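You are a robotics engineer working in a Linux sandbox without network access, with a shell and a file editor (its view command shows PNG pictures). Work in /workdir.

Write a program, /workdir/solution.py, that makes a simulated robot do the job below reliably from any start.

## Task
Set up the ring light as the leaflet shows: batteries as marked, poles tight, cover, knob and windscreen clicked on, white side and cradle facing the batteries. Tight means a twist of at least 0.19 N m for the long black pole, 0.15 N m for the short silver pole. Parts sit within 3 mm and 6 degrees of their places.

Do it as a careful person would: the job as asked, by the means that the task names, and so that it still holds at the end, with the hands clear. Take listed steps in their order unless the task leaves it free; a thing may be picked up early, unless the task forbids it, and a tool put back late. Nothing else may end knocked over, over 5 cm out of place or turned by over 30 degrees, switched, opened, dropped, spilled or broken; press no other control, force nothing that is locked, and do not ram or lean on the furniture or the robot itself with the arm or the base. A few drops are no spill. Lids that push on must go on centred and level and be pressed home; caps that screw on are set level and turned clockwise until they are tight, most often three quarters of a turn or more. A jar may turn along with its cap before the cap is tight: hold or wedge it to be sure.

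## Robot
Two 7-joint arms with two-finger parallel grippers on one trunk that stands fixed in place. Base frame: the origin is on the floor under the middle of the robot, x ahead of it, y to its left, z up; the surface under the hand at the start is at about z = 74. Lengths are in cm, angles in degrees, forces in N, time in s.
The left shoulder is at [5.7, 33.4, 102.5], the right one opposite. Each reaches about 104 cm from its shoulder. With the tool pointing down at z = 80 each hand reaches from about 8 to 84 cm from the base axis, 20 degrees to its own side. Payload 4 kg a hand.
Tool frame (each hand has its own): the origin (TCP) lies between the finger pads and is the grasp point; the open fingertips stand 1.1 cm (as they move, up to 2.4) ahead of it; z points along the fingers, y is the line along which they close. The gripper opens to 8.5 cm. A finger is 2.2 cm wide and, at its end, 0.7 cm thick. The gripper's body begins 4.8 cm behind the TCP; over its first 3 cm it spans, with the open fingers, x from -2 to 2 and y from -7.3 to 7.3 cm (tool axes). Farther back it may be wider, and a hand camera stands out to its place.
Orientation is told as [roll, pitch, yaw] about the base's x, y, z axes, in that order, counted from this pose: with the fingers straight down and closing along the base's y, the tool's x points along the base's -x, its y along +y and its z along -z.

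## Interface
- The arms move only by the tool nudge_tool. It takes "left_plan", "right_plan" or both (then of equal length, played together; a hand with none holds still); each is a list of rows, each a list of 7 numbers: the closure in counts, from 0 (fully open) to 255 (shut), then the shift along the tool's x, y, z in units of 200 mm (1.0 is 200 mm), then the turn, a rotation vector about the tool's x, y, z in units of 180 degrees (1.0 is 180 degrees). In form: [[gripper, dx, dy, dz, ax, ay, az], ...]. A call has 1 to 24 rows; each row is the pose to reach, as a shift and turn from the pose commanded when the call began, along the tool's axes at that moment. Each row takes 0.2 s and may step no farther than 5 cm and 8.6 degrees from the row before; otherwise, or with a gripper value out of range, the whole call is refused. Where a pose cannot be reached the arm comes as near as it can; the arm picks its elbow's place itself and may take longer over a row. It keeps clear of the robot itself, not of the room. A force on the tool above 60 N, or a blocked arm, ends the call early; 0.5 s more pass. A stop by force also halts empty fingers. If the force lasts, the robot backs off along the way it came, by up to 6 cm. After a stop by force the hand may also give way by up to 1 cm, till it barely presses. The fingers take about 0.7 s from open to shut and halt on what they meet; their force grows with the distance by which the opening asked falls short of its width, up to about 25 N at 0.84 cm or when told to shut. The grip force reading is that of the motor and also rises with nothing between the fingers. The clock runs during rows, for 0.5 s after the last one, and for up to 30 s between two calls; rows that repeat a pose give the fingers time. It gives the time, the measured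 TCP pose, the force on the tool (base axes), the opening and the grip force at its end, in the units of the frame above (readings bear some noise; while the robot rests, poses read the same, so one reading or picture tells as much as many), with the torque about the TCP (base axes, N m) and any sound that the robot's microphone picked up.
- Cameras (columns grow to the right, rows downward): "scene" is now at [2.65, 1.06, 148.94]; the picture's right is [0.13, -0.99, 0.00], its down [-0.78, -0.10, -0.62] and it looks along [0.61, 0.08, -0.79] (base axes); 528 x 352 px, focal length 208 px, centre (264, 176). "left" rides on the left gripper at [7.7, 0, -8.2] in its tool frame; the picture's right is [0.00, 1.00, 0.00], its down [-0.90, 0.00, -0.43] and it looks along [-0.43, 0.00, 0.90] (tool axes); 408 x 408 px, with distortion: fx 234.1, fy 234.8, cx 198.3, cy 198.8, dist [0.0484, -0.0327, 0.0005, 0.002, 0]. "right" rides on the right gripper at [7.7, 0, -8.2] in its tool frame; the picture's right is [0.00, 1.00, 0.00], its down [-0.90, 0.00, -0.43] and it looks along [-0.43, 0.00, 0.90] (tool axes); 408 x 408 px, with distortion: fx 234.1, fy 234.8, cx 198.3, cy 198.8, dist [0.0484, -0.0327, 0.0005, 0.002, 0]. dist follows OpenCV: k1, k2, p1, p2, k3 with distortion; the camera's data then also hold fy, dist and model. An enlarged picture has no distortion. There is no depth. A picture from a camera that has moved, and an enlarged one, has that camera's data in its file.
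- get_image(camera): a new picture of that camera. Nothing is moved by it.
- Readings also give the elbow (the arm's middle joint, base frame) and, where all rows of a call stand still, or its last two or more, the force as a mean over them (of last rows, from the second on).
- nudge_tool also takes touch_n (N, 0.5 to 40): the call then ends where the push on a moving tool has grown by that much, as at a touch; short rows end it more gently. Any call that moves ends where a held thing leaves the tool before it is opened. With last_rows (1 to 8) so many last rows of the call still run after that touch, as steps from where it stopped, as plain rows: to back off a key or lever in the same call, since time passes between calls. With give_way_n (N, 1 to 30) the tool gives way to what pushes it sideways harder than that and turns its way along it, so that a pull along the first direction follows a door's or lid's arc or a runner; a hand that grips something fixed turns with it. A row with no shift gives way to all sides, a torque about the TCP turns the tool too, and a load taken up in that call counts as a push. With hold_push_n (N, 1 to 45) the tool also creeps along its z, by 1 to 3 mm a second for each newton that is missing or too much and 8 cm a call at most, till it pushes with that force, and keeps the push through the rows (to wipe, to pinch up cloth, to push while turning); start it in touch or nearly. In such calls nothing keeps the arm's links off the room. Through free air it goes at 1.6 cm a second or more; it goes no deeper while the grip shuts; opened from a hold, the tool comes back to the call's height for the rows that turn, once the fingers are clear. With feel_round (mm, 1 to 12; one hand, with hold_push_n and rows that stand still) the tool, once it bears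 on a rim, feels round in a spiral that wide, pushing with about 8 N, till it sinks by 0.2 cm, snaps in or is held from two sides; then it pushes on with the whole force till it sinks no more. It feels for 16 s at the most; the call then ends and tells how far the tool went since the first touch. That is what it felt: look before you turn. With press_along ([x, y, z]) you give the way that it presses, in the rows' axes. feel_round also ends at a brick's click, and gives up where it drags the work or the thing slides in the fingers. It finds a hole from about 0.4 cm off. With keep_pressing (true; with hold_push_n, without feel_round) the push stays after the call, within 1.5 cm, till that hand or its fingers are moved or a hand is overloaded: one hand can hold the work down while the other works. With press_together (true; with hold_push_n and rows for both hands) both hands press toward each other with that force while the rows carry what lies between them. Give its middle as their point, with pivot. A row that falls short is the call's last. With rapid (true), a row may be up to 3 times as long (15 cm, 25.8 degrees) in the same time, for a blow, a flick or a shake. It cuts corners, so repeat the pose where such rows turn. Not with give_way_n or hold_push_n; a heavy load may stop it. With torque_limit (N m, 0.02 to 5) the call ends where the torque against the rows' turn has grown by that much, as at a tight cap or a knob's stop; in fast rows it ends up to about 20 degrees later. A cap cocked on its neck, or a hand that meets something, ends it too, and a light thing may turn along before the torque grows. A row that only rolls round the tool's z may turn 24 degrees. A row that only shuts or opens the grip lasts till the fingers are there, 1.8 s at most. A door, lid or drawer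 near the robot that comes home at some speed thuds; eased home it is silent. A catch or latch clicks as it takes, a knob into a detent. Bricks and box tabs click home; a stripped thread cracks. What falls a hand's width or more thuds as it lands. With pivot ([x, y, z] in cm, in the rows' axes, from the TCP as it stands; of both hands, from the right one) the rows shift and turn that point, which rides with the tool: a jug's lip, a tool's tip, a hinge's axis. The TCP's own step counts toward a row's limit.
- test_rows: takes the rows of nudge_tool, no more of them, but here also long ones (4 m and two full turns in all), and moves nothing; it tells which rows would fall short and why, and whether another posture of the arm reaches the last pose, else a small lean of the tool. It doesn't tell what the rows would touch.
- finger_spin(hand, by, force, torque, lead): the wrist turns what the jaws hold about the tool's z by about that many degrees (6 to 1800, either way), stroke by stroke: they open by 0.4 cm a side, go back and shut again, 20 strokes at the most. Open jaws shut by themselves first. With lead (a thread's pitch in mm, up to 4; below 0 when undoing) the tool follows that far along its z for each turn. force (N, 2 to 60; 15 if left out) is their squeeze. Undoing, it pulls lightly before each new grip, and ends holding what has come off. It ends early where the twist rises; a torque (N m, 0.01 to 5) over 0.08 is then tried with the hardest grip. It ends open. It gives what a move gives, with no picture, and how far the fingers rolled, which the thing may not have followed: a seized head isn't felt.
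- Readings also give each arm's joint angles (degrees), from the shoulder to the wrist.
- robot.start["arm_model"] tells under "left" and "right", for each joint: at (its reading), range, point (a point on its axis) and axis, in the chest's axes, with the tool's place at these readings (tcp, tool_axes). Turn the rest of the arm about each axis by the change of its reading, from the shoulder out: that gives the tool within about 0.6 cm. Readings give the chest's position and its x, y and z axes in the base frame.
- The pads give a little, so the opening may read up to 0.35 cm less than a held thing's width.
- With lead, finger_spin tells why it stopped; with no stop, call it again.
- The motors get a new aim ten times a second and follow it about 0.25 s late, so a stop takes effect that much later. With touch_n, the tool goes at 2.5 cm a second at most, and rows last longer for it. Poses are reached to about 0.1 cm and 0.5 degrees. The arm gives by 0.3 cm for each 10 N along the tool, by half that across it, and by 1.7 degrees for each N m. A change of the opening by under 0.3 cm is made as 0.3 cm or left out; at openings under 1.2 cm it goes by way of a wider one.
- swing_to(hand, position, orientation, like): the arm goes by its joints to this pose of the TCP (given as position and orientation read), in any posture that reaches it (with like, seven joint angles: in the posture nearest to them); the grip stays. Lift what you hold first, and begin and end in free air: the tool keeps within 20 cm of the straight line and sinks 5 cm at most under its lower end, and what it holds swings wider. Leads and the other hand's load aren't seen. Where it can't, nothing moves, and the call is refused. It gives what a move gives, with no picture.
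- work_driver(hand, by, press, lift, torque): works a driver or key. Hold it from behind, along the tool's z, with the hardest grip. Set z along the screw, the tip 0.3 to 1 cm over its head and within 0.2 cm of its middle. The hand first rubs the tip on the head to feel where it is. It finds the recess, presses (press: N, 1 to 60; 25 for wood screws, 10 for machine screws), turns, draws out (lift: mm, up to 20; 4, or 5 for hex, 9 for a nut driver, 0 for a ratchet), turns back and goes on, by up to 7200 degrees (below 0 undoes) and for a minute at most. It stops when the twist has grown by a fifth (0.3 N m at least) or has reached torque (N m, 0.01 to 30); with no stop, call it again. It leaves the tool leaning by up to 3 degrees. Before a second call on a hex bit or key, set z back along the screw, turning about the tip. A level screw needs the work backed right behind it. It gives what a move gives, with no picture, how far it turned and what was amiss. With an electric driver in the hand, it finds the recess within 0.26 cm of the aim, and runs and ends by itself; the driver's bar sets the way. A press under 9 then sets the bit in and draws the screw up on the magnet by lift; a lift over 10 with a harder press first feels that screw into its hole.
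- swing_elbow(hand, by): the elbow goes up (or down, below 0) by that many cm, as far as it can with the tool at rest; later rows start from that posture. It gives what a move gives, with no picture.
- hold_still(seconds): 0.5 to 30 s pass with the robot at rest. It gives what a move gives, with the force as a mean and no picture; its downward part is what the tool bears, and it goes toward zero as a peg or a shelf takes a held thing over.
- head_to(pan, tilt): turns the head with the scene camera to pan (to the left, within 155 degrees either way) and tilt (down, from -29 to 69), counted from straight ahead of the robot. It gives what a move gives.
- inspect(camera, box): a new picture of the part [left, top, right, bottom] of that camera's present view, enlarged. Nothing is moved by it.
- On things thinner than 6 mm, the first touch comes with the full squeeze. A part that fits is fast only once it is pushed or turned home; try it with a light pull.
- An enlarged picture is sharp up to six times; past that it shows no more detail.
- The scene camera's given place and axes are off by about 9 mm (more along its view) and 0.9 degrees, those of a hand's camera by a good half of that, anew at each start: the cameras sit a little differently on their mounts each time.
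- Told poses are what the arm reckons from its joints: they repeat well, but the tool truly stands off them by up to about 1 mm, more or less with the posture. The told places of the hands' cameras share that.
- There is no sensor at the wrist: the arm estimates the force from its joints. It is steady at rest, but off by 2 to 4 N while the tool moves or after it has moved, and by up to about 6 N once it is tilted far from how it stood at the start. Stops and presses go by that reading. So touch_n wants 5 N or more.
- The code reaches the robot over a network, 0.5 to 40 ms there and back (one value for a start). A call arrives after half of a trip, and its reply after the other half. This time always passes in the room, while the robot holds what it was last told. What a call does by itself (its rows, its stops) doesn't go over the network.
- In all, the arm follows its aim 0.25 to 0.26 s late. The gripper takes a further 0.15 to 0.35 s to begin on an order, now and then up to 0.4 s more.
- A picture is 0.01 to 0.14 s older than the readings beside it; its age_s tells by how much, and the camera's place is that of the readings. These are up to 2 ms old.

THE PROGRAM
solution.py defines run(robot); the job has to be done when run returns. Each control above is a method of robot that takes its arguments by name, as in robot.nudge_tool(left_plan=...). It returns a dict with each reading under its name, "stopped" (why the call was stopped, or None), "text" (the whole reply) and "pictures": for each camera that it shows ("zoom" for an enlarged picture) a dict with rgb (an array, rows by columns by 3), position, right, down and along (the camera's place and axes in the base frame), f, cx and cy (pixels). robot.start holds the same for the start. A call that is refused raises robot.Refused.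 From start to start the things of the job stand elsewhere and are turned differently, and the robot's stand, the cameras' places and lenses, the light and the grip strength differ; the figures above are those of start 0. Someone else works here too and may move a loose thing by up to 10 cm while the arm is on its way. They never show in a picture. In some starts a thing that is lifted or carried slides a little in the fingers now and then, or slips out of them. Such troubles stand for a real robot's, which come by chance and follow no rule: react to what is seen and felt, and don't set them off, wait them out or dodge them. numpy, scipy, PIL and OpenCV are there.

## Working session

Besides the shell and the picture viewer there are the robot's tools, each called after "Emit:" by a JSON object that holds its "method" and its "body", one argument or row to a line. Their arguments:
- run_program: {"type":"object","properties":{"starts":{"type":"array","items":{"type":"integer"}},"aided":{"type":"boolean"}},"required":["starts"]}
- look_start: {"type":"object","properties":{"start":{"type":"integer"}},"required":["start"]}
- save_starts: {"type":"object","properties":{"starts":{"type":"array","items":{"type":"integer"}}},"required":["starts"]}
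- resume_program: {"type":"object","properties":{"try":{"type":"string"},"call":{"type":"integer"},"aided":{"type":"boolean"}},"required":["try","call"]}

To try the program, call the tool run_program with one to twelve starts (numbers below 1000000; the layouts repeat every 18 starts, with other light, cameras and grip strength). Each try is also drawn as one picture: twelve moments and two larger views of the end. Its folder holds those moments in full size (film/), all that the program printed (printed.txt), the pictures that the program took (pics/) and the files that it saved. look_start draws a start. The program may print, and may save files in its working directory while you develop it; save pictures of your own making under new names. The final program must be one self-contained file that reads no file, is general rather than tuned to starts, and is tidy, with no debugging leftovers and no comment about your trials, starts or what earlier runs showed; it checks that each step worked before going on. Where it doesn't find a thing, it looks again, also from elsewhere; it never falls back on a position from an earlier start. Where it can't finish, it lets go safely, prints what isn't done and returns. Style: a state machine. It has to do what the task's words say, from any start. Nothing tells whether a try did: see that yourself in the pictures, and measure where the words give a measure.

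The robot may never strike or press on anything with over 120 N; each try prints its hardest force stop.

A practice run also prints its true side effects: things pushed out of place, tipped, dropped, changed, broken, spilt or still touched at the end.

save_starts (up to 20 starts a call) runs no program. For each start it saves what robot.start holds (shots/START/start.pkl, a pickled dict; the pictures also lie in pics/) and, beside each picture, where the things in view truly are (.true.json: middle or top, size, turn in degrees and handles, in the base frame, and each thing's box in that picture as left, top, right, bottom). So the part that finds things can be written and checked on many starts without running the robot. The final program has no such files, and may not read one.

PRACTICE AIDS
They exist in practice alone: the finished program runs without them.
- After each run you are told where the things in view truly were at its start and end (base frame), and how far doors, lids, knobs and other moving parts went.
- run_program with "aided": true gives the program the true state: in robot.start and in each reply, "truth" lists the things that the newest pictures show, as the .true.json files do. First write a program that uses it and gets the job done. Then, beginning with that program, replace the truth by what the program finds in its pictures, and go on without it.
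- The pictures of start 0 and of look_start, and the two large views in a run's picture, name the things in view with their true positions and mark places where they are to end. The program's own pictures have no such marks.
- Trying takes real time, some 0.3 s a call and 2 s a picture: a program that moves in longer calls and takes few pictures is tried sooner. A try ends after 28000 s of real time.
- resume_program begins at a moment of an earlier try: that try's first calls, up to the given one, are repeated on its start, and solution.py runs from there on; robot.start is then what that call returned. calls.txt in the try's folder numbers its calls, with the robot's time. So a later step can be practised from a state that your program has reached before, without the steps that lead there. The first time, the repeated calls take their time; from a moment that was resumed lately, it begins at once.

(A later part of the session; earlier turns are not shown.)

View /workdir/v/a.png

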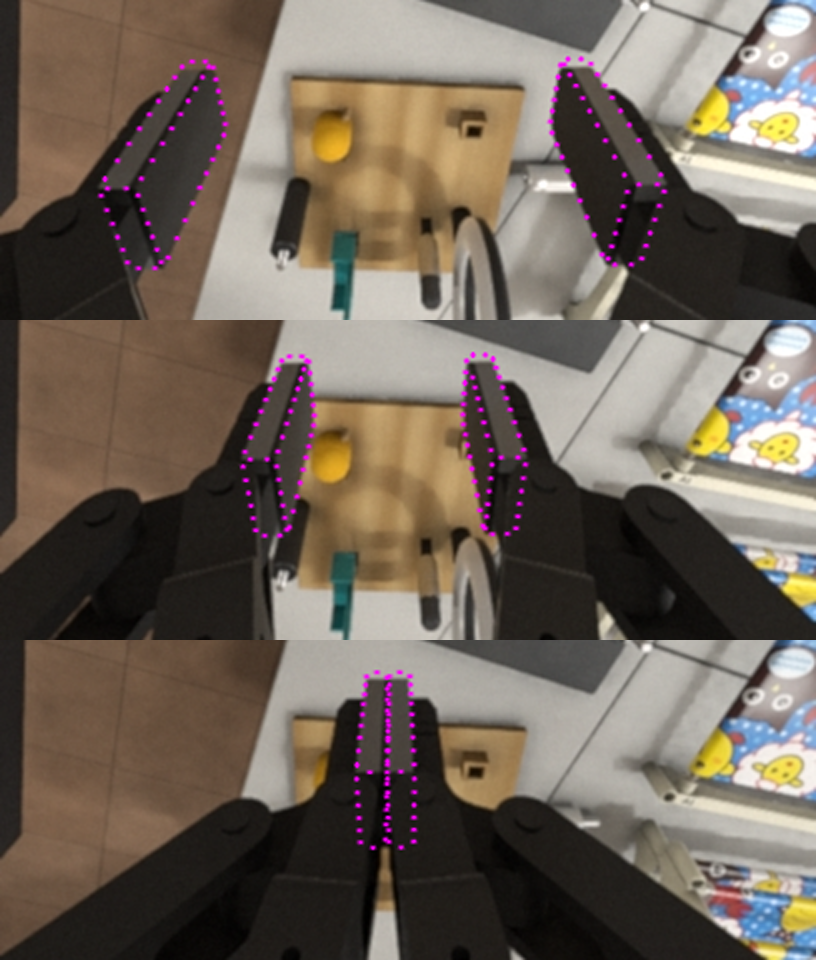

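View /workdir/v/c.png

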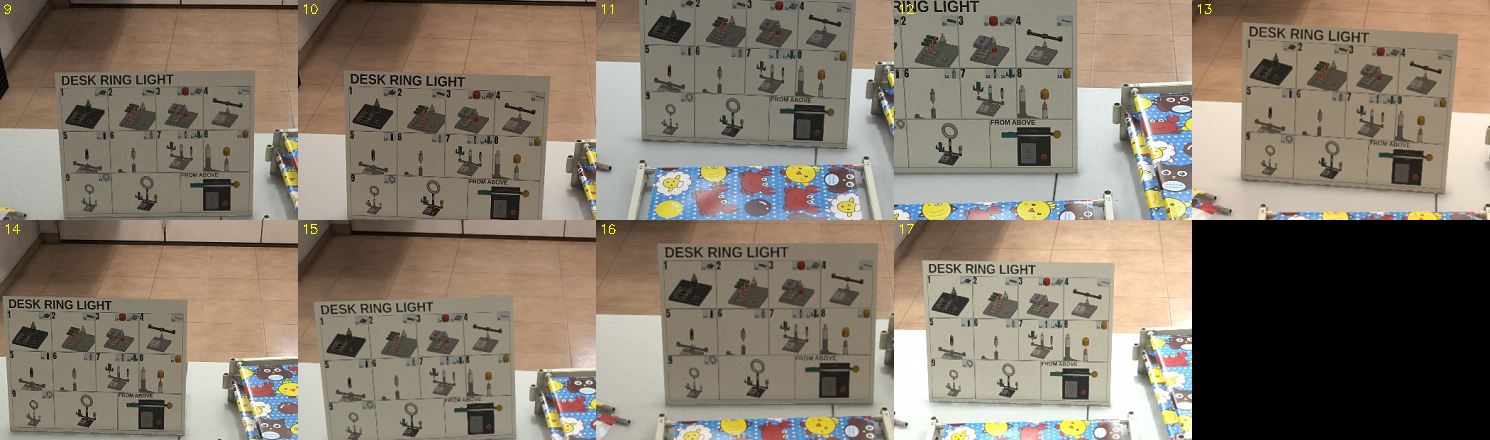

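```bash
cd /workdir && ls -la . src dev v | head -120 && cat src/a_geometry.py
```

```text
.:
total 48
drwxr-xr-x  9 agent agent 4096 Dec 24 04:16 .
drwxr-xr-x 22 root  root  4096 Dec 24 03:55 ..
drwxr-xr-x  2 agent agent 4096 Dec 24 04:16 dev
drwxr-xr-x  2 agent agent 4096 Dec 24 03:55 pics
drwxr-xr-x 25 agent agent 4096 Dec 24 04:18 runs
drwxr-xr-x 20 agent agent 4096 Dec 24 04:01 shots
-rw-r--r--  1 agent agent 6555 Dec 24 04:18 solution.py
drwxr-xr-x  2 agent agent 4096 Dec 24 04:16 src
drwxr-xr-x  3 agent agent 4096 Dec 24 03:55 start0
drwxr-xr-x  2 agent agent 4096 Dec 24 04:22 v

dev:
total 36
drwxr-xr-x 2 agent agent 4096 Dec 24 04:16 .
drwxr-xr-x 9 agent agent 4096 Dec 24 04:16 ..
-rw-r--r-- 1 agent agent 4435 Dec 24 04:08 lib0.py
-rw-r--r-- 1 agent agent 4767 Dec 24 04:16 measure.py
-rwxr-xr-x 1 agent agent  813 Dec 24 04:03 mont.py
-rw-r--r-- 1 agent agent 4132 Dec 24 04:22 shapes_p.py

src:
total 24
drwxr-xr-x 2 agent agent  4096 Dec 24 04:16 .
drwxr-xr-x 9 agent agent  4096 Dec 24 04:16 ..
-rw-r--r-- 1 agent agent 11597 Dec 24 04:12 a_geometry.py
-rw-r--r-- 1 agent agent   177 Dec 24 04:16 b_shapes.py

v:
total 5696
drwxr-xr-x 2 agent agent    4096 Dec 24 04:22 .
drwxr-xr-x 9 agent agent    4096 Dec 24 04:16 ..
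-rw-r--r-- 1 agent agent  977118 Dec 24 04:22 a.png
-rw-r--r-- 1 agent agent 3871955 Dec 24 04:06 b.png
-rw-r--r-- 1 agent agent  968546 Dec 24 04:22 c.png
"""Assembles the desk ring light shown on the leaflet.

Lengths are in cm, angles in degrees, poses are 4 x 4 matrices in the base frame.
The parts are found by fitting their shapes to the edges in the hand cameras' pictures;
a state machine then takes the leaflet's steps in order and checks each of them.
"""
import itertools

import cv2
import numpy as np
from scipy.spatial.transform import Rotation

# ----------------------------------------------------------------------------- geometry

EX, EY, EZ = np.eye(3)


def unit(v):
    v = np.asarray(v, float)
    return v / np.maximum(np.linalg.norm(v, axis=-1, keepdims=True), 1e-12)


def length(v):
    return np.linalg.norm(v, axis=-1)


def dot(a, b):
    return np.einsum('...i,...i->...', a, b)


def wrap(angle):
    return (angle + 180) % 360 - 180


def heading(v):
    return np.degrees(np.arctan2(v[1], v[0]))


def angle_between(a, b):
    return np.degrees(np.arccos(np.clip(dot(unit(a), unit(b)), -1, 1)))


def frame(axes=None, origin=(0, 0, 0)):
    pose = np.eye(4)
    if axes is not None:
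        pose[:3, :3] = axes
    pose[:3, 3] = origin
    return pose


def shift(x=0.0, y=0.0, z=0.0):
    return frame(origin=(x, y, z))


def turn(vector):
    """The pose that turns by a rotation vector."""
    return frame(cv2.Rodrigues(np.radians(np.asarray(vector, float)))[0])


def turn_of(pose):
    return Rotation.from_matrix(pose[:3, :3]).as_rotvec(degrees=True)


def invert(pose):
    return frame(pose[:3, :3].T, -pose[:3, :3].T @ pose[:3, 3])


def apply(pose, points):
    return np.asarray(points, float) @ pose[:3, :3].T + pose[:3, 3]


def turned_about(pose, point, vector):
    return shift(*point) @ turn(vector) @ shift(*-np.asarray(point)) @ pose


def frame_along(z, x_hint, origin=(0, 0, 0)):
    """The pose with the given z axis whose x axis is nearest to x_hint."""
    z = unit(z)
    y = unit(np.cross(z, np.asarray(x_hint) + (1e-7, 2e-7, 3e-7)))
    return frame(np.column_stack([np.cross(y, z), y, z]), origin)


def between(a, b, share):
    """The pose that share of the way from a to b."""
    axes = (a @ turn(share * turn_of(invert(a) @ b)))[:3, :3]
    return frame(axes, a[:3, 3] + share * (b[:3, 3] - a[:3, 3]))


def spread(half, step, most=16):
    """Evenly spaced values within -half..half."""
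    count = int(np.clip(round(2 * half / step + 0.013), 1, most))
    return half * ((np.arange(count) + 0.5) * 2 / count - 1)


def edge_rows(points, tangent, face_a, face_b, radius):
    """Edge samples: point, tangent, the normals of the two faces and the edge's rounding."""
    points = np.atleast_2d(points)
    columns = [np.broadcast_to(v, points.shape) for v in (points, tangent, face_a, face_b)]
    return np.hstack(columns + [np.full((len(points), 1), radius)])


def slab_span(origins, rays, half):
    """The range of ray parameters within -half..half, for each coordinate."""
    rays = np.where(np.abs(rays) < 1e-9, 1e-9, rays)
    a, b = (-half - origins) / rays, (half - origins) / rays
    return np.minimum(a, b), np.maximum(a, b)


class Box:
    """A block that is part of a shape; `hollow` makes it the rim of a square hole."""

    def __init__(self, size, z, colour, at=(0, 0), fillet=0.0, pose=None, hollow=False):
        self.half = np.array([size[0], size[1], z[1] - z[0]]) / 2
        self.pose = (frame() if pose is None else pose) @ shift(*at, (z[0] + z[1]) / 2)
        self.inverse = invert(self.pose)
        self.colour, self.fillet = colour, fillet
        self.flat, self.hollow = z[1] == z[0], hollow

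    def edges(self):
        inner, rows = self.half - self.fillet, []
        for along in (0, 1) if self.flat else (0, 1, 2):
            i, j = sorted({0, 1, 2} - {along})
            for a, b in itertools.product((-1, 1), (1,) if self.flat else (-1, 1)):
                tangent, face_a, face_b = np.eye(3)[along], a * np.eye(3)[i], b * np.eye(3)[j]
                points = np.outer(spread(inner[along], 0.4), tangent) + inner * (face_a + face_b)
                rows.append(edge_rows(points, tangent, face_a, face_b, self.fillet))
        return np.vstack(rows)

    def flanks(self):
        return np.zeros((0, 13))

    def distance(self, points):
        beyond = np.abs(apply(self.inverse, points)) - self.half
        return length(np.maximum(beyond, 0)) + np.minimum(beyond.max(axis=-1), 0)

    def hides(self, points, eye, margin):
        origins = apply(self.inverse, points)
        half = np.maximum(self.half + margin - 0.35 * self.fillet, 1e-3)
        near, far = slab_span(origins, apply(self.inverse, eye) - origins, half)
        return np.maximum(near.max(axis=-1), 0) < np.minimum(far.min(axis=-1), 1)


class Round:
    """A cylinder, cone or tube that is part of a shape."""
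    flat = hollow = False

    def __init__(self, radius, z, colour, at=(0, 0), fillet=(0.0, 0.0), pose=None, bore=0.0,
                 rims=(True, True)):
        self.radii = np.broadcast_to(radius, 2).astype(float)
        self.half = np.array([self.radii.max(), self.radii.max(), (z[1] - z[0]) / 2])
        self.pose = (frame() if pose is None else pose) @ shift(*at, (z[0] + z[1]) / 2)
        self.inverse = invert(self.pose)
        self.colour, self.fillet, self.bore, self.rims = colour, fillet, bore, rims

    def edges(self):
        angles = np.pi * spread(1.0, 0.35 / (np.pi * self.radii.max()), 40)
        outward = np.column_stack([np.cos(angles), np.sin(angles), 0 * angles])
        tangent, rows = np.cross(EZ, outward), [np.zeros((0, 13))]
        for side, radius, fillet, shown in zip((-1, 1), self.radii, self.fillet, self.rims):
            if shown:
                points = outward * (radius - fillet) + side * (self.half[2] - fillet) * EZ
                rows.append(edge_rows(points, tangent, outward, side * EZ, fillet))
            if shown and self.bore:
                points = outward * (self.bore + fillet) + side * (self.half[2] - fillet) * EZ
                rows.append(edge_rows(points, tangent, -outward, side * EZ, fillet))
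        return np.vstack(rows)

    def flanks(self):
        """Samples on the axis; the outline lies one radius to either side of them."""
        half = self.half[2] - sum(self.fillet) / 2
        if self.bore or half < 0.15 or abs(self.radii[0] - self.radii[1]) > 0.3 * half:
            return np.zeros((0, 13))
        z = spread(half, 0.35) + (self.fillet[0] - self.fillet[1]) / 2
        rows = np.vstack([edge_rows(np.outer(z, EZ), side * EZ, 0 * EZ, 0 * EZ, 0.0) for side in (-1, 1)])
        rows[:, 12] = np.tile(np.interp(z, [-self.half[2], self.half[2]], self.radii), 2)
        return rows

    def distance(self, points):
        local = apply(self.inverse, points)
        radial = length(local[..., :2])
        out = radial - self.half[0]
        if self.bore:
            out = np.maximum(out, self.bore - radial)
        up = np.abs(local[..., 2]) - self.half[2]
        return np.hypot(np.maximum(out, 0), np.maximum(up, 0)) + np.minimum(np.maximum(out, up), 0)

    def hides(self, points, eye, margin):
        origins = apply(self.inverse, points)
        rays = apply(self.inverse, eye) - origins
        margin -= 0.35 * max(self.fillet)
        near, far = slab_span(origins[..., 2], rays[..., 2], max(self.half[2] + margin, 1e-3))
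        near, far = np.maximum(near, 0), np.minimum(far, 1)
        speed = dot(rays[..., :2], rays[..., :2]) + 1e-12
        middle = -dot(origins[..., :2], rays[..., :2]) / speed
        nearest = dot(origins[..., :2], origins[..., :2]) - middle ** 2 * speed

        def reach(radius):
            return np.sqrt(np.maximum(radius ** 2 - nearest, 0) / speed)

        outer = reach(self.radii.min() + margin)
        near, far = np.maximum(near, middle - outer), np.minimum(far, middle + outer)
        if not self.bore:
            return near < far
        inner = reach(self.bore - margin)
        return (near < far) & ((near < middle - inner) | (far > middle + inner))


class Shape:
    """A rigid thing made of solids, with samples of the edges that a camera may see."""

    def __init__(self, *solids):
        self.all_solids = solids
        self.solids = [s for s in solids if not s.flat]
        rows, colours, kinds = [], [], []
        for solid in solids:
            rim = 'hole' if solid.hollow else 'print' if solid.flat else 'edge'
            for part, kind in ((solid.edges(), rim), (solid.flanks(), 'flank')):
                vectors = part[:, :12].reshape(-1, 4, 3) @ solid.pose[:3, :3].T
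                vectors[:, 0] += solid.pose[:3, 3]
                rows.append(np.hstack([vectors.reshape(-1, 12), part[:, 12:]]))
                colours += [solid.colour] * len(part)
                kinds += [kind] * len(part)
        self.rows, self.colours, self.kinds = np.vstack(rows), np.array(colours), np.array(kinds)
        signs = np.array(list(itertools.product((-1, 1), repeat=3)))
        corners = np.vstack([apply(s.pose, signs * s.half) for s in solids])
        self.low, self.high = corners.min(axis=0), corners.max(axis=0)
        self.centre, self.radius = (self.low + self.high) / 2, length(self.high - self.low) / 2

    def distance(self, points):
        return np.min([solid.distance(points) for solid in self.solids], axis=0)

    def hides(self, points, eye, margin):
        return np.any([solid.hides(points, eye, margin) for solid in self.solids], axis=0)

    def edge_points(self, eye):
        """For all samples: the point seen from eye, its outward normal, and how it shows."""
        point, tangent, face_a, face_b = (self.rows[:, i:i + 3] for i in (0, 3, 6, 9))
        sight = unit(eye - point)
        a, b = dot(face_a, sight), dot(face_b, sight)
        flank, edge = self.kinds == 'flank', self.kinds == 'edge'
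        normal = unit(np.cross(tangent, sight))
        outward = np.where(edge[:, None], face_a + face_b, face_a)
        normal[dot(normal, outward) < 0] *= -1
        crease = edge & (a > 0) & (b > 0)
        offset = np.where(crease[:, None], unit(outward), normal)
        crease &= (self.rows[:, 12] < 0.09) & (np.minimum(a, b) > 0.15)
        outline = edge & (a * b < 0) | flank | (self.kinds == 'print') & (b > 0.2)
        crease |= (self.kinds == 'hole') & (b > 0.2)
        side_on = np.abs(dot(tangent, sight)) < 0.95
        return point + self.rows[:, 12:] * offset, normal, outline & side_on, crease & side_on

    def visible_edges(self, eye):
        """The samples seen from eye: index, point, normal, and whether on the outline."""
        point, normal, outline, crease = self.edge_points(eye)
        index = np.flatnonzero(outline | crease)
        index = index[~self.hides(point[index], eye, -0.02)]
        return index, point[index], normal[index], outline[index]


class Body:
    """A shape at a pose."""

    def __init__(self, name, shape, pose=None):
        self.name, self.shape, self.pose = name, shape, pose

    @property
    def centre(self):
        return apply(self.pose, self.shape.centre)

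    def at(self, pose):
        return Body(self.name, self.shape, pose)

    def distance(self, points):
        return self.shape.distance(apply(invert(self.pose), points))

    def hides(self, points, eye, margin=0.1):
        rays = points - eye
        share = np.clip(dot(self.centre - eye, rays) / dot(rays, rays), 0, 1)
        hidden = length(eye + share[:, None] * rays - self.centre) < self.shape.radius + margin
        if hidden.any():
            inverse = invert(self.pose)
            hidden[hidden] = self.shape.hides(apply(inverse, points[hidden]), apply(inverse, eye), margin)
        return hidden
```

```bash
cd /workdir && cat dev/lib0.py && cat dev/shapes_p.py && cat solution.py | tail -80
```

```text
import time, os, pickle
import numpy as np, cv2
from scipy.spatial.transform import Rotation as Rot
R0=np.diag([-1.,1.,-1.])
def rpy(a): return Rot.from_euler('xyz',a,degrees=True).as_matrix()@R0
class B:
    def __init__(s,robot):
        s.r=robot; s.last=robot.start; s.grip={'left':0,'right':0}
    def pose(s,h): return np.array(s.last[h+'_position'],float), rpy(s.last[h+'_orientation'])
    def move(s,goals,**kw):
        while True:
            n=1; d={}
            for h,(p,R) in goals.items():
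                p0,Ra=s.pose(h)
                dp=Ra.T@(np.array(p)-p0); rv=Rot.from_matrix(Ra.T@R).as_rotvec(degrees=True)
                d[h]=(dp,rv); n=max(n,int(np.ceil(max(np.linalg.norm(dp)/4.5,np.linalg.norm(rv)/8))))
            m=min(n,24)
            pl={h+'_plan':[[s.grip[h],*map(float,dp*k/n/20),*map(float,rv*k/n/180)] for k in range(1,m+1)] for h,(dp,rv) in d.items()}
            s.last=s.r.nudge_tool(**pl,**kw)
            if m==n or s.last['stopped']: return s.last
def unit(v): v=np.asarray(v,float); return v/np.linalg.norm(v)
def Rz(a): return Rot.from_euler('z',a,degrees=True).as_matrix()
def Ry(a): return Rot.from_euler('y',a,degrees=True).as_matrix()
def Rx(a): return Rot.from_euler('x',a,degrees=True).as_matrix()
def wrap(a): return (a+180)%360-180
LIM=np.array([175,126,175,145,175,117,175.])
def iks(h,p,R,swivels=(0,15,-15,30,-30,50,-50)):
    sg=1 if h=='left' else -1
    S=np.array([6,33*sg,102.5]);a,b=42.08,31.43
    W=np.array(p)-30.95*R[:,2];d=np.linalg.norm(W-S)
    if d>a+b-0.1 or d<25: return []
    u=(W-S)/d; up=unit(np.array([0,0,1.])-u*u[2]); sd=np.cross(up,u)*sg
    x=(a*a-b*b+d*d)/(2*d); r=np.sqrt(a*a-x*x); out=[]
    for sw in swivels:
        E=x*u+r*(np.cos(np.radians(sw))*up+np.sin(np.radians(sw))*sd)
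        az=np.degrees(np.arctan2(E[1],E[0])); q2=np.degrees(np.arccos(E[2]/a))
        if abs(wrap(az-np.degrees(np.arctan2(u[1],u[0]))))>100: az=wrap(az+180);q2=-q2
        M=Rz(az)@Ry(q2); f=M.T@(W-S-E)/b
        q3=np.degrees(np.arctan2(f[1],f[0]));q4=np.degrees(np.arccos(np.clip(f[2],-1,1)))
        N=(M@Rz(q3)@Ry(q4)).T@R@Rz(180)
        q5,q6,q7=np.degrees([np.arctan2(N[1,2],N[0,2]),np.arccos(np.clip(N[2,2],-1,1)),np.arctan2(N[2,1],-N[2,0])])
        for q in ([-sg*az,q2,sg*q3,q4,sg*q5,q6,sg*q7],[-sg*az,q2,sg*q3,q4,wrap(sg*q5+180),-q6,wrap(sg*q7+180)]):
            q=np.array(q)
            if np.all(abs(q)<LIM-3): out.append((abs(sw)+0.3*abs(q[4]),q))
    return [q for c,q in sorted(out,key=lambda t:t[0])]
def to_rpy(R): return Rot.from_matrix(R@R0).as_euler('xyz',degrees=True)
CAMP=np.array([7.7,0,-8.2]); CAMR=np.array([[0,1,0],[-.9028,0,-.43],[-.43,0,.9028]]).T
def lookpose(target,dist,az,el,roll=0):
    """camera at azimuth az, elevation el from target; fingers below the view when roll=0"""
    d=Rz(az)@Ry(-el)@np.array([1.,0,0]); along=-d; right=Rz(az)@np.array([0,1.,0]); down=np.cross(along,right)
    C=np.c_[right,down,along]@Rz(roll); R=C@CAMR.T
    u,_,vt=np.linalg.svd(R);R=u@vt
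    return np.array(target)+dist*d-R@CAMP,R
LOG=open('log.txt','w') if os.getcwd().startswith('/workdir/runs') else None
np.set_printoptions(precision=2,suppress=True,linewidth=200)
def log(*a): print(*a,file=LOG,flush=True)
class B(B):
    shots=[]
    def swing(s,h,p,R):
        q=iks(h,p,R)
        if not q: log('noik',h,p); return False
        t=time.time();t0=s.last['t']
        try: s.last=s.r.swing_to(hand=h,position=list(map(float,p)),orientation=list(map(float,to_rpy(R))),like=list(map(float,q[0])))
        except s.r.Refused as e: log('refused',e); return False
        pp,RR=s.pose(h)
        log('swing',h,'%.1f %.1f'%(time.time()-t,s.last['t']-t0),q[0].round(),np.round(s.last[h+'_joint angles']),pp-p,s.last['stopped'])
        return True
    def shot(s,h,tag,box=None):
        r=s.r.get_image(camera=h) if box is None else s.r.inspect(camera=h,box=[int(v) for v in box])
        c=dict(list(r['pictures'].values())[0]); c['tag']=tag;c['hand']=h;c['read']={k:v for k,v in s.last.items() if k not in('pictures','text','truth')}
        c['truth']=r.get('truth'); c['text']=r['text']
        s.shots.append(c); return c
    def zoom(s,h,tag,target,radius):
        p,R=s.pose(h); c=(R@CAMR).T@(np.array(target)-p-R@CAMP)
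        u=c[:2]/c[2]*234.1+198.5; w=min(203,max(34,radius/c[2]*234.1)); u=np.clip(u,w,408-w)
        return s.shot(h,tag,[u[0]-w,u[1]-w,u[0]+w,u[1]+w])
    def save(s): pickle.dump(s.shots,open('shots.pkl','wb'))
# parametrised shapes for measuring
FACING = turn((90,0,0))
def foot(w=15,d=17,h=1.6,fil=.3,mx=-2.5,my=-3,pitch=3,ml=4.7,mw=1.1,mo=1.7,py=5.5,pr=1.5,pz=5.0,bw=1.4,bz=6.4,sr=.4,sz=7.6,kx=4.6,ky=-4.5,kr=1.3,kz=1.85,qr=.3,qz=2.9,cx=2.75,cw=1.0,cz=2.6,ct=.25,cr=2.0,wx=3.05,ww=1.8,wz=2.4,wt=.2,gx=2.0,gy=.9,gw=.55,gt=.3,gz=2.3,detail=0):
    s=[Box((w,d),(0,h),'dark',fillet=fil),Round(pr,(h+1,pz),'dark',(0,py),rims=(False,True)),Round((cr,pr),(h,h+1),'dark',(0,py),rims=(True,False)),Box((bw,bw),(pz,bz),'metal',(0,py),fillet=.1),Round(sr,(bz,sz),'metal',(0,py),(0,.15),rims=(False,True)),
       Round(kr,(h,kz),'dark',(kx,ky)),Round(qr,(kz,qz),'metal',(kx,ky),(0,.12),rims=(False,True))]
    for k in(-1,0,1):
        y=my+k*pitch
        s+=[Box((ml-mo,mw),(h+.03,h+.03),'green',(mx-mo/2,y)),Box((mo,mw),(h+.03,h+.03),'orange',(mx+ml/2-mo/2,y))]
        for e in(-1,1):
            s+=[Box((ct,cw),(h,cz),'metal',(mx+e*cx,y),fillet=.1),Box((wt,ww),(h,wz),'dark',(mx+e*wx,y),fillet=.05)]
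            s+=[Box((gw,gt),(h,gz),'dark',(mx+e*gx,y+g*gy),fillet=.1) for g in(-1,1)]
    return Shape(*s)
def cover(w=6.8,d=8.7,h=1.8,rw=1.1,rd=4.3,rz=3.2):
    return Shape(Box((w,d),(0,h),'grey',fillet=.05),Box((rw,rd),(h-.2,rz),'grey',fillet=.15))
def bar(cw=2.8,ch=1.4,hw=1.5,bw=1.3,b0=0.1,b1=1.1,ex=10.5,ew=2.1,eh=2.4,sw=1.6):
    s=[Box((cw,cw),(0,ch),'dark'),Box((hw,hw),(ch,ch),'dark',hollow=True)]
    for e in(-1,1):
        s+=[Box((ex-cw/2-ew/2+.4,bw),(b0,b1),'dark',(e*(ex+cw/2-ew/2)/2,0),fillet=.15),Box((ew,ew),(0,eh),'dark',(e*ex,0)),Box((sw,sw),(eh,eh),'dark',(e*ex,0),hollow=True)]
    return Shape(*s)
def knob(r=1.23,h=1.8,f0=.1,f1=.15): return Shape(Round(r,(0,h),'red',fillet=(f0,f1)))
def battery(r=.7,h=4.9,o=3.3): return Shape(Round(r,(0,o),'green',fillet=(.05,0),rims=(True,False)),Round(r,(o,h),'orange',fillet=(0,.05)))
def black(r=1.3,h=7.2,sr=.4,sz=8.4): return Shape(Round(r,(0,h),'dark',fillet=(.1,.1)),Round(sr,(h,sz),'metal',fillet=(0,.15),rims=(False,True)))
def silver(r=1.3,h=5.4,sr=.45,sz=7.0): return Shape(Round(r,(0,h),'metal',fillet=(.1,.1)),Round(sr,(h,sz),'metal',fillet=(0,.15),rims=(False,True)))
def mic(pw=1.2,pz=2.0,r=1.05,bz=6.0,hr=.9,h=8.4,f=.4): return Shape(Box((pw,pw),(0,pz),'dark'),Round(r,(pz,bz),'metal',fillet=(.1,.1)),Round(hr,(bz,h),'dark',fillet=(0,f)))
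def wind(r=1.75,h=3.8,f0=.3,f1=1.3): return Shape(Round(r,(0,h),'yellow',fillet=(f0,f1)))
def cradle(pw=1.2,pz=2.0,w=8,d=2.2,t=.6,sw=.4,sz=4.6,bw=3.0,bt=.6,by=.8,h=9):
    return Shape(Box((pw,pw),(0,pz),'teal'),Box((w,d),(pz,pz+t),'teal',fillet=.1),Box((bw,bt),(pz+.3,h),'teal',(0,by),fillet=.12),*[Box((sw,d),(pz+.3,sz),'teal',(e*(w-sw)/2,0),fillet=.1) for e in(-1,1)])
def ring(r=8,b=5.2,c=10.6,y0=-.8,y1=0,y2=.8,sr=1.15,sz=2.8,f=.3):
    P=shift(z=c)@FACING
    return Shape(Round(sr,(0,sz),'dark',rims=(True,False)),Round(r,(y0,y1),'dark',pose=P,bore=b),Round(r-.1,(y1,y2),'white',pose=P,bore=b+.1,fillet=(0,f),rims=(False,True)))
def rboard(w=26,d=21,h=1.1,sx=-9.5,sy=6.5,sw=2.1,sz=3.1,hw=1.6,px=-10,py=-6.5,qx=-4.5,pr=.35,pz=2.1):
    return Shape(Box((w,d),(0,h),'wood'),Box((sw,sw),(h,sz),'wood',(sx,sy)),Box((hw,hw),(sz,sz),'wood',(sx,sy),hollow=True),Round(pr,(h,pz),'wood',(px,py)),Round(pr,(h,pz),'wood',(qx,py)))
def bboard(w=26,d=21,h=1.1,x=-6.5,y0=-8.3,y1=-4.7,rl=10,rw=.6,rz=1.9):
    return Shape(Box((w,d),(0,h),'wood'),*[Box((rl,rw),(h,rz),'wood',(x,y)) for y in(y0,y1)])
def ring(r=8,b=5.5,c=10.6,y0=-.9,y1=0.1,y2=1.2,sr=1.15,sz=2.8,f=.5,fb=.3,dr=.15,db=.15):
    P=shift(z=c)@FACING
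    return Shape(Round(sr,(0,sz),'dark',rims=(True,False)),Round(r,(y0,y1),'dark',pose=P,bore=b,fillet=(fb,0)),Round(r-dr,(y1,y2),'white',pose=P,bore=b+db,fillet=(0,f),rims=(False,True)))
def pads(w=4,t=.7,tip=2.4,l=3.75,b=2.2,f=.0):
    return Shape(*[Box((b,t),(tip-l,tip),'dark',(0,e*(w+t)/2),fillet=f) for e in(-1,1)])
def cradle(pw=1.17,pz=2.1,w=8,d=2.2,t=.45,sw=.4,sz=5.1,bw=3.0,bt=.6,by=.5,h=9,oy=-.3):
    return Shape(Box((pw,pw),(0,pz),'teal'),Box((w,d),(pz,pz+t),'teal',(0,oy),fillet=.1),Box((bw,bt),(pz+.3,h),'teal',(0,by),fillet=.12),*[Box((sw,d),(pz+.3,sz),'teal',(e*(w-sw)/2,oy),fillet=.1) for e in(-1,1)])
        az=np.degrees(np.arctan2(E[1],E[0])); q2=np.degrees(np.arccos(E[2]/a))
        if abs(wrap(az-np.degrees(np.arctan2(u[1],u[0]))))>100: az=wrap(az+180);q2=-q2
        M=Rz(az)@Ry(q2); f=M.T@(W-S-E)/b
        q3=np.degrees(np.arctan2(f[1],f[0]));q4=np.degrees(np.arccos(np.clip(f[2],-1,1)))
        N=(M@Rz(q3)@Ry(q4)).T@R@Rz(180)
        q5,q6,q7=np.degrees([np.arctan2(N[1,2],N[0,2]),np.arccos(np.clip(N[2,2],-1,1)),np.arctan2(N[2,1],-N[2,0])])
        for q in ([-sg*az,q2,sg*q3,q4,sg*q5,q6,sg*q7],[-sg*az,q2,sg*q3,q4,wrap(sg*q5+180),-q6,wrap(sg*q7+180)]):
            q=np.array(q)
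            if np.all(abs(q)<LIM-3): out.append((abs(sw)+0.3*abs(q[4]),q))
    return [q for c,q in sorted(out,key=lambda t:t[0])]
def to_rpy(R): return Rot.from_matrix(R@R0).as_euler('xyz',degrees=True)
CAMP=np.array([7.7,0,-8.2]); CAMR=np.array([[0,1,0],[-.9028,0,-.43],[-.43,0,.9028]]).T
def lookpose(target,dist,az,el,roll=0):
    """camera at azimuth az, elevation el from target; fingers below the view when roll=0"""
    d=Rz(az)@Ry(-el)@np.array([1.,0,0]); along=-d; right=Rz(az)@np.array([0,1.,0]); down=np.cross(along,right)
    C=np.c_[right,down,along]@Rz(roll); R=C@CAMR.T
    u,_,vt=np.linalg.svd(R);R=u@vt
    return np.array(target)+dist*d-R@CAMP,R
LOG=open('log.txt','w') if os.getcwd().startswith('/workdir/runs') else None
np.set_printoptions(precision=2,suppress=True,linewidth=200)
def log(*a): print(*a,file=LOG,flush=True)
class B(B):
    shots=[]
    def swing(s,h,p,R):
        q=iks(h,p,R)
        if not q: log('noik',h,p); return False
        t=time.time();t0=s.last['t']
        try: s.last=s.r.swing_to(hand=h,position=list(map(float,p)),orientation=list(map(float,to_rpy(R))),like=list(map(float,q[0])))
        except s.r.Refused as e: log('refused',e); return False
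        pp,RR=s.pose(h)
        log('swing',h,'%.1f %.1f'%(time.time()-t,s.last['t']-t0),q[0].round(),np.round(s.last[h+'_joint angles']),pp-p,s.last['stopped'])
        return True
    def shot(s,h,tag,box=None):
        r=s.r.get_image(camera=h) if box is None else s.r.inspect(camera=h,box=[int(v) for v in box])
        c=dict(list(r['pictures'].values())[0]); c['tag']=tag;c['hand']=h;c['read']={k:v for k,v in s.last.items() if k not in('pictures','text','truth')}
        c['truth']=r.get('truth'); c['text']=r['text']
        s.shots.append(c); return c
    def zoom(s,h,tag,target,radius):
        p,R=s.pose(h); c=(R@CAMR).T@(np.array(target)-p-R@CAMP)
        u=c[:2]/c[2]*234.1+198.5; w=min(203,max(34,radius/c[2]*234.1)); u=np.clip(u,w,408-w)
        return s.shot(h,tag,[u[0]-w,u[1]-w,u[0]+w,u[1]+w])
    def save(s): pickle.dump(s.shots,open('shots.pkl','wb'))
def run(robot):
    b=B(robot)
    def grip(h,g):
        b.grip[h]=g; b.last=robot.nudge_tool(**{h+'_plan':[[g,0,0,0,0,0,0]]}); log('grip',g,b.last[h+'_opening'],b.last[h+'_grasp_force'],b.last['t'])
    def mv(h,p,R,**k):
        r=b.move({h:(p,R)},**k); log('mv',h,b.pose(h)[0]-p,np.round(r[h+'_joint angles']),r['t'],r['stopped'])
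    def show(name,c,r,h,o):
        sg=1 if h=='right' else -1
        P=np.array([52,-sg*(8+c),112.])
        for k,R in enumerate([rpy([0,0,180]),rpy([0,0,90*sg]),Rx(sg*55)@rpy([0,0,90*sg]),rpy([0,0,90*sg])]):
            mv(h,P,R)
            if k==0: b.zoom(h,name+'_own',P+R[:,2]*c,r)
            if k<3: b.zoom(o,name,P+R[:,2]*c,r)
            if r>5.5 and k in(1,2) and name!='bar': b.zoom(o,name+'_end',P+R[:,2]*(2*c-.5),2.5)
    def job(h,o,name,P,yaw,c,r,g=255,back=True):
        R=rpy([0,0,yaw]);P=np.array(P);up=np.array([min(P[0],60),P[1],106])
        mv(h,up,R); grip(h,90); mv(h,P+[0,0,4],R); mv(h,P,R,touch_n=8); grip(h,g)
        mv(h,P+[0,0,4],R); mv(h,up,R)
        show(name,c,r,h,o)
        mv(h,up,R); mv(h,P+[0,0,4],R); mv(h,P,R,touch_n=8); grip(h,90);mv(h,P+[0,0,4],R); mv(h,up,R)
        b.save()
    t=time.time();r=robot.test_rows(left_plan=[[0,0,0,0,0,0,.5],[0,0,0,0,0,0,1],[0,-3,0,0,0,0,0]]);log(time.time()-t,{k:v for k,v in r.items() if k not in('truth',)})
    b.swing('left',[50,30,110],rpy([0,0,-90])); b.swing('right',[50,-20,110],rpy([0,0,90]))
    mv('left',[52,16,106],Rx(-100)@rpy([0,0,-90]))
    for yaw in(90,180):
        mv('right',[52,-25,102],rpy([0,0,yaw]))
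        b.zoom('left','arm',[52,-25,116],22)
        for g in(0,128,215,255):
            if yaw==90 and g!=215: continue
            grip('right',g); b.zoom('left','hand',[52,-25,107],10)
    mv('right',[52,-25,102],rpy([0,0,90]))
    for g in(0,128,255):
        grip('right',g); b.zoom('left','hand',[52,-25,107],10)
    job('right','left','black',[47.5,-24.2,81.5],196,2.2,5)
    job('right','left','wind',[48.5,-15.3,77.9],90,.9,3,165)
    job('right','left','cradle',[54.97,-29.88,83.2],106,3.6,6)
    job('right','left','ring',[64.3,-22.5,93.3],106,8.9,10.5)
    b.save()
```

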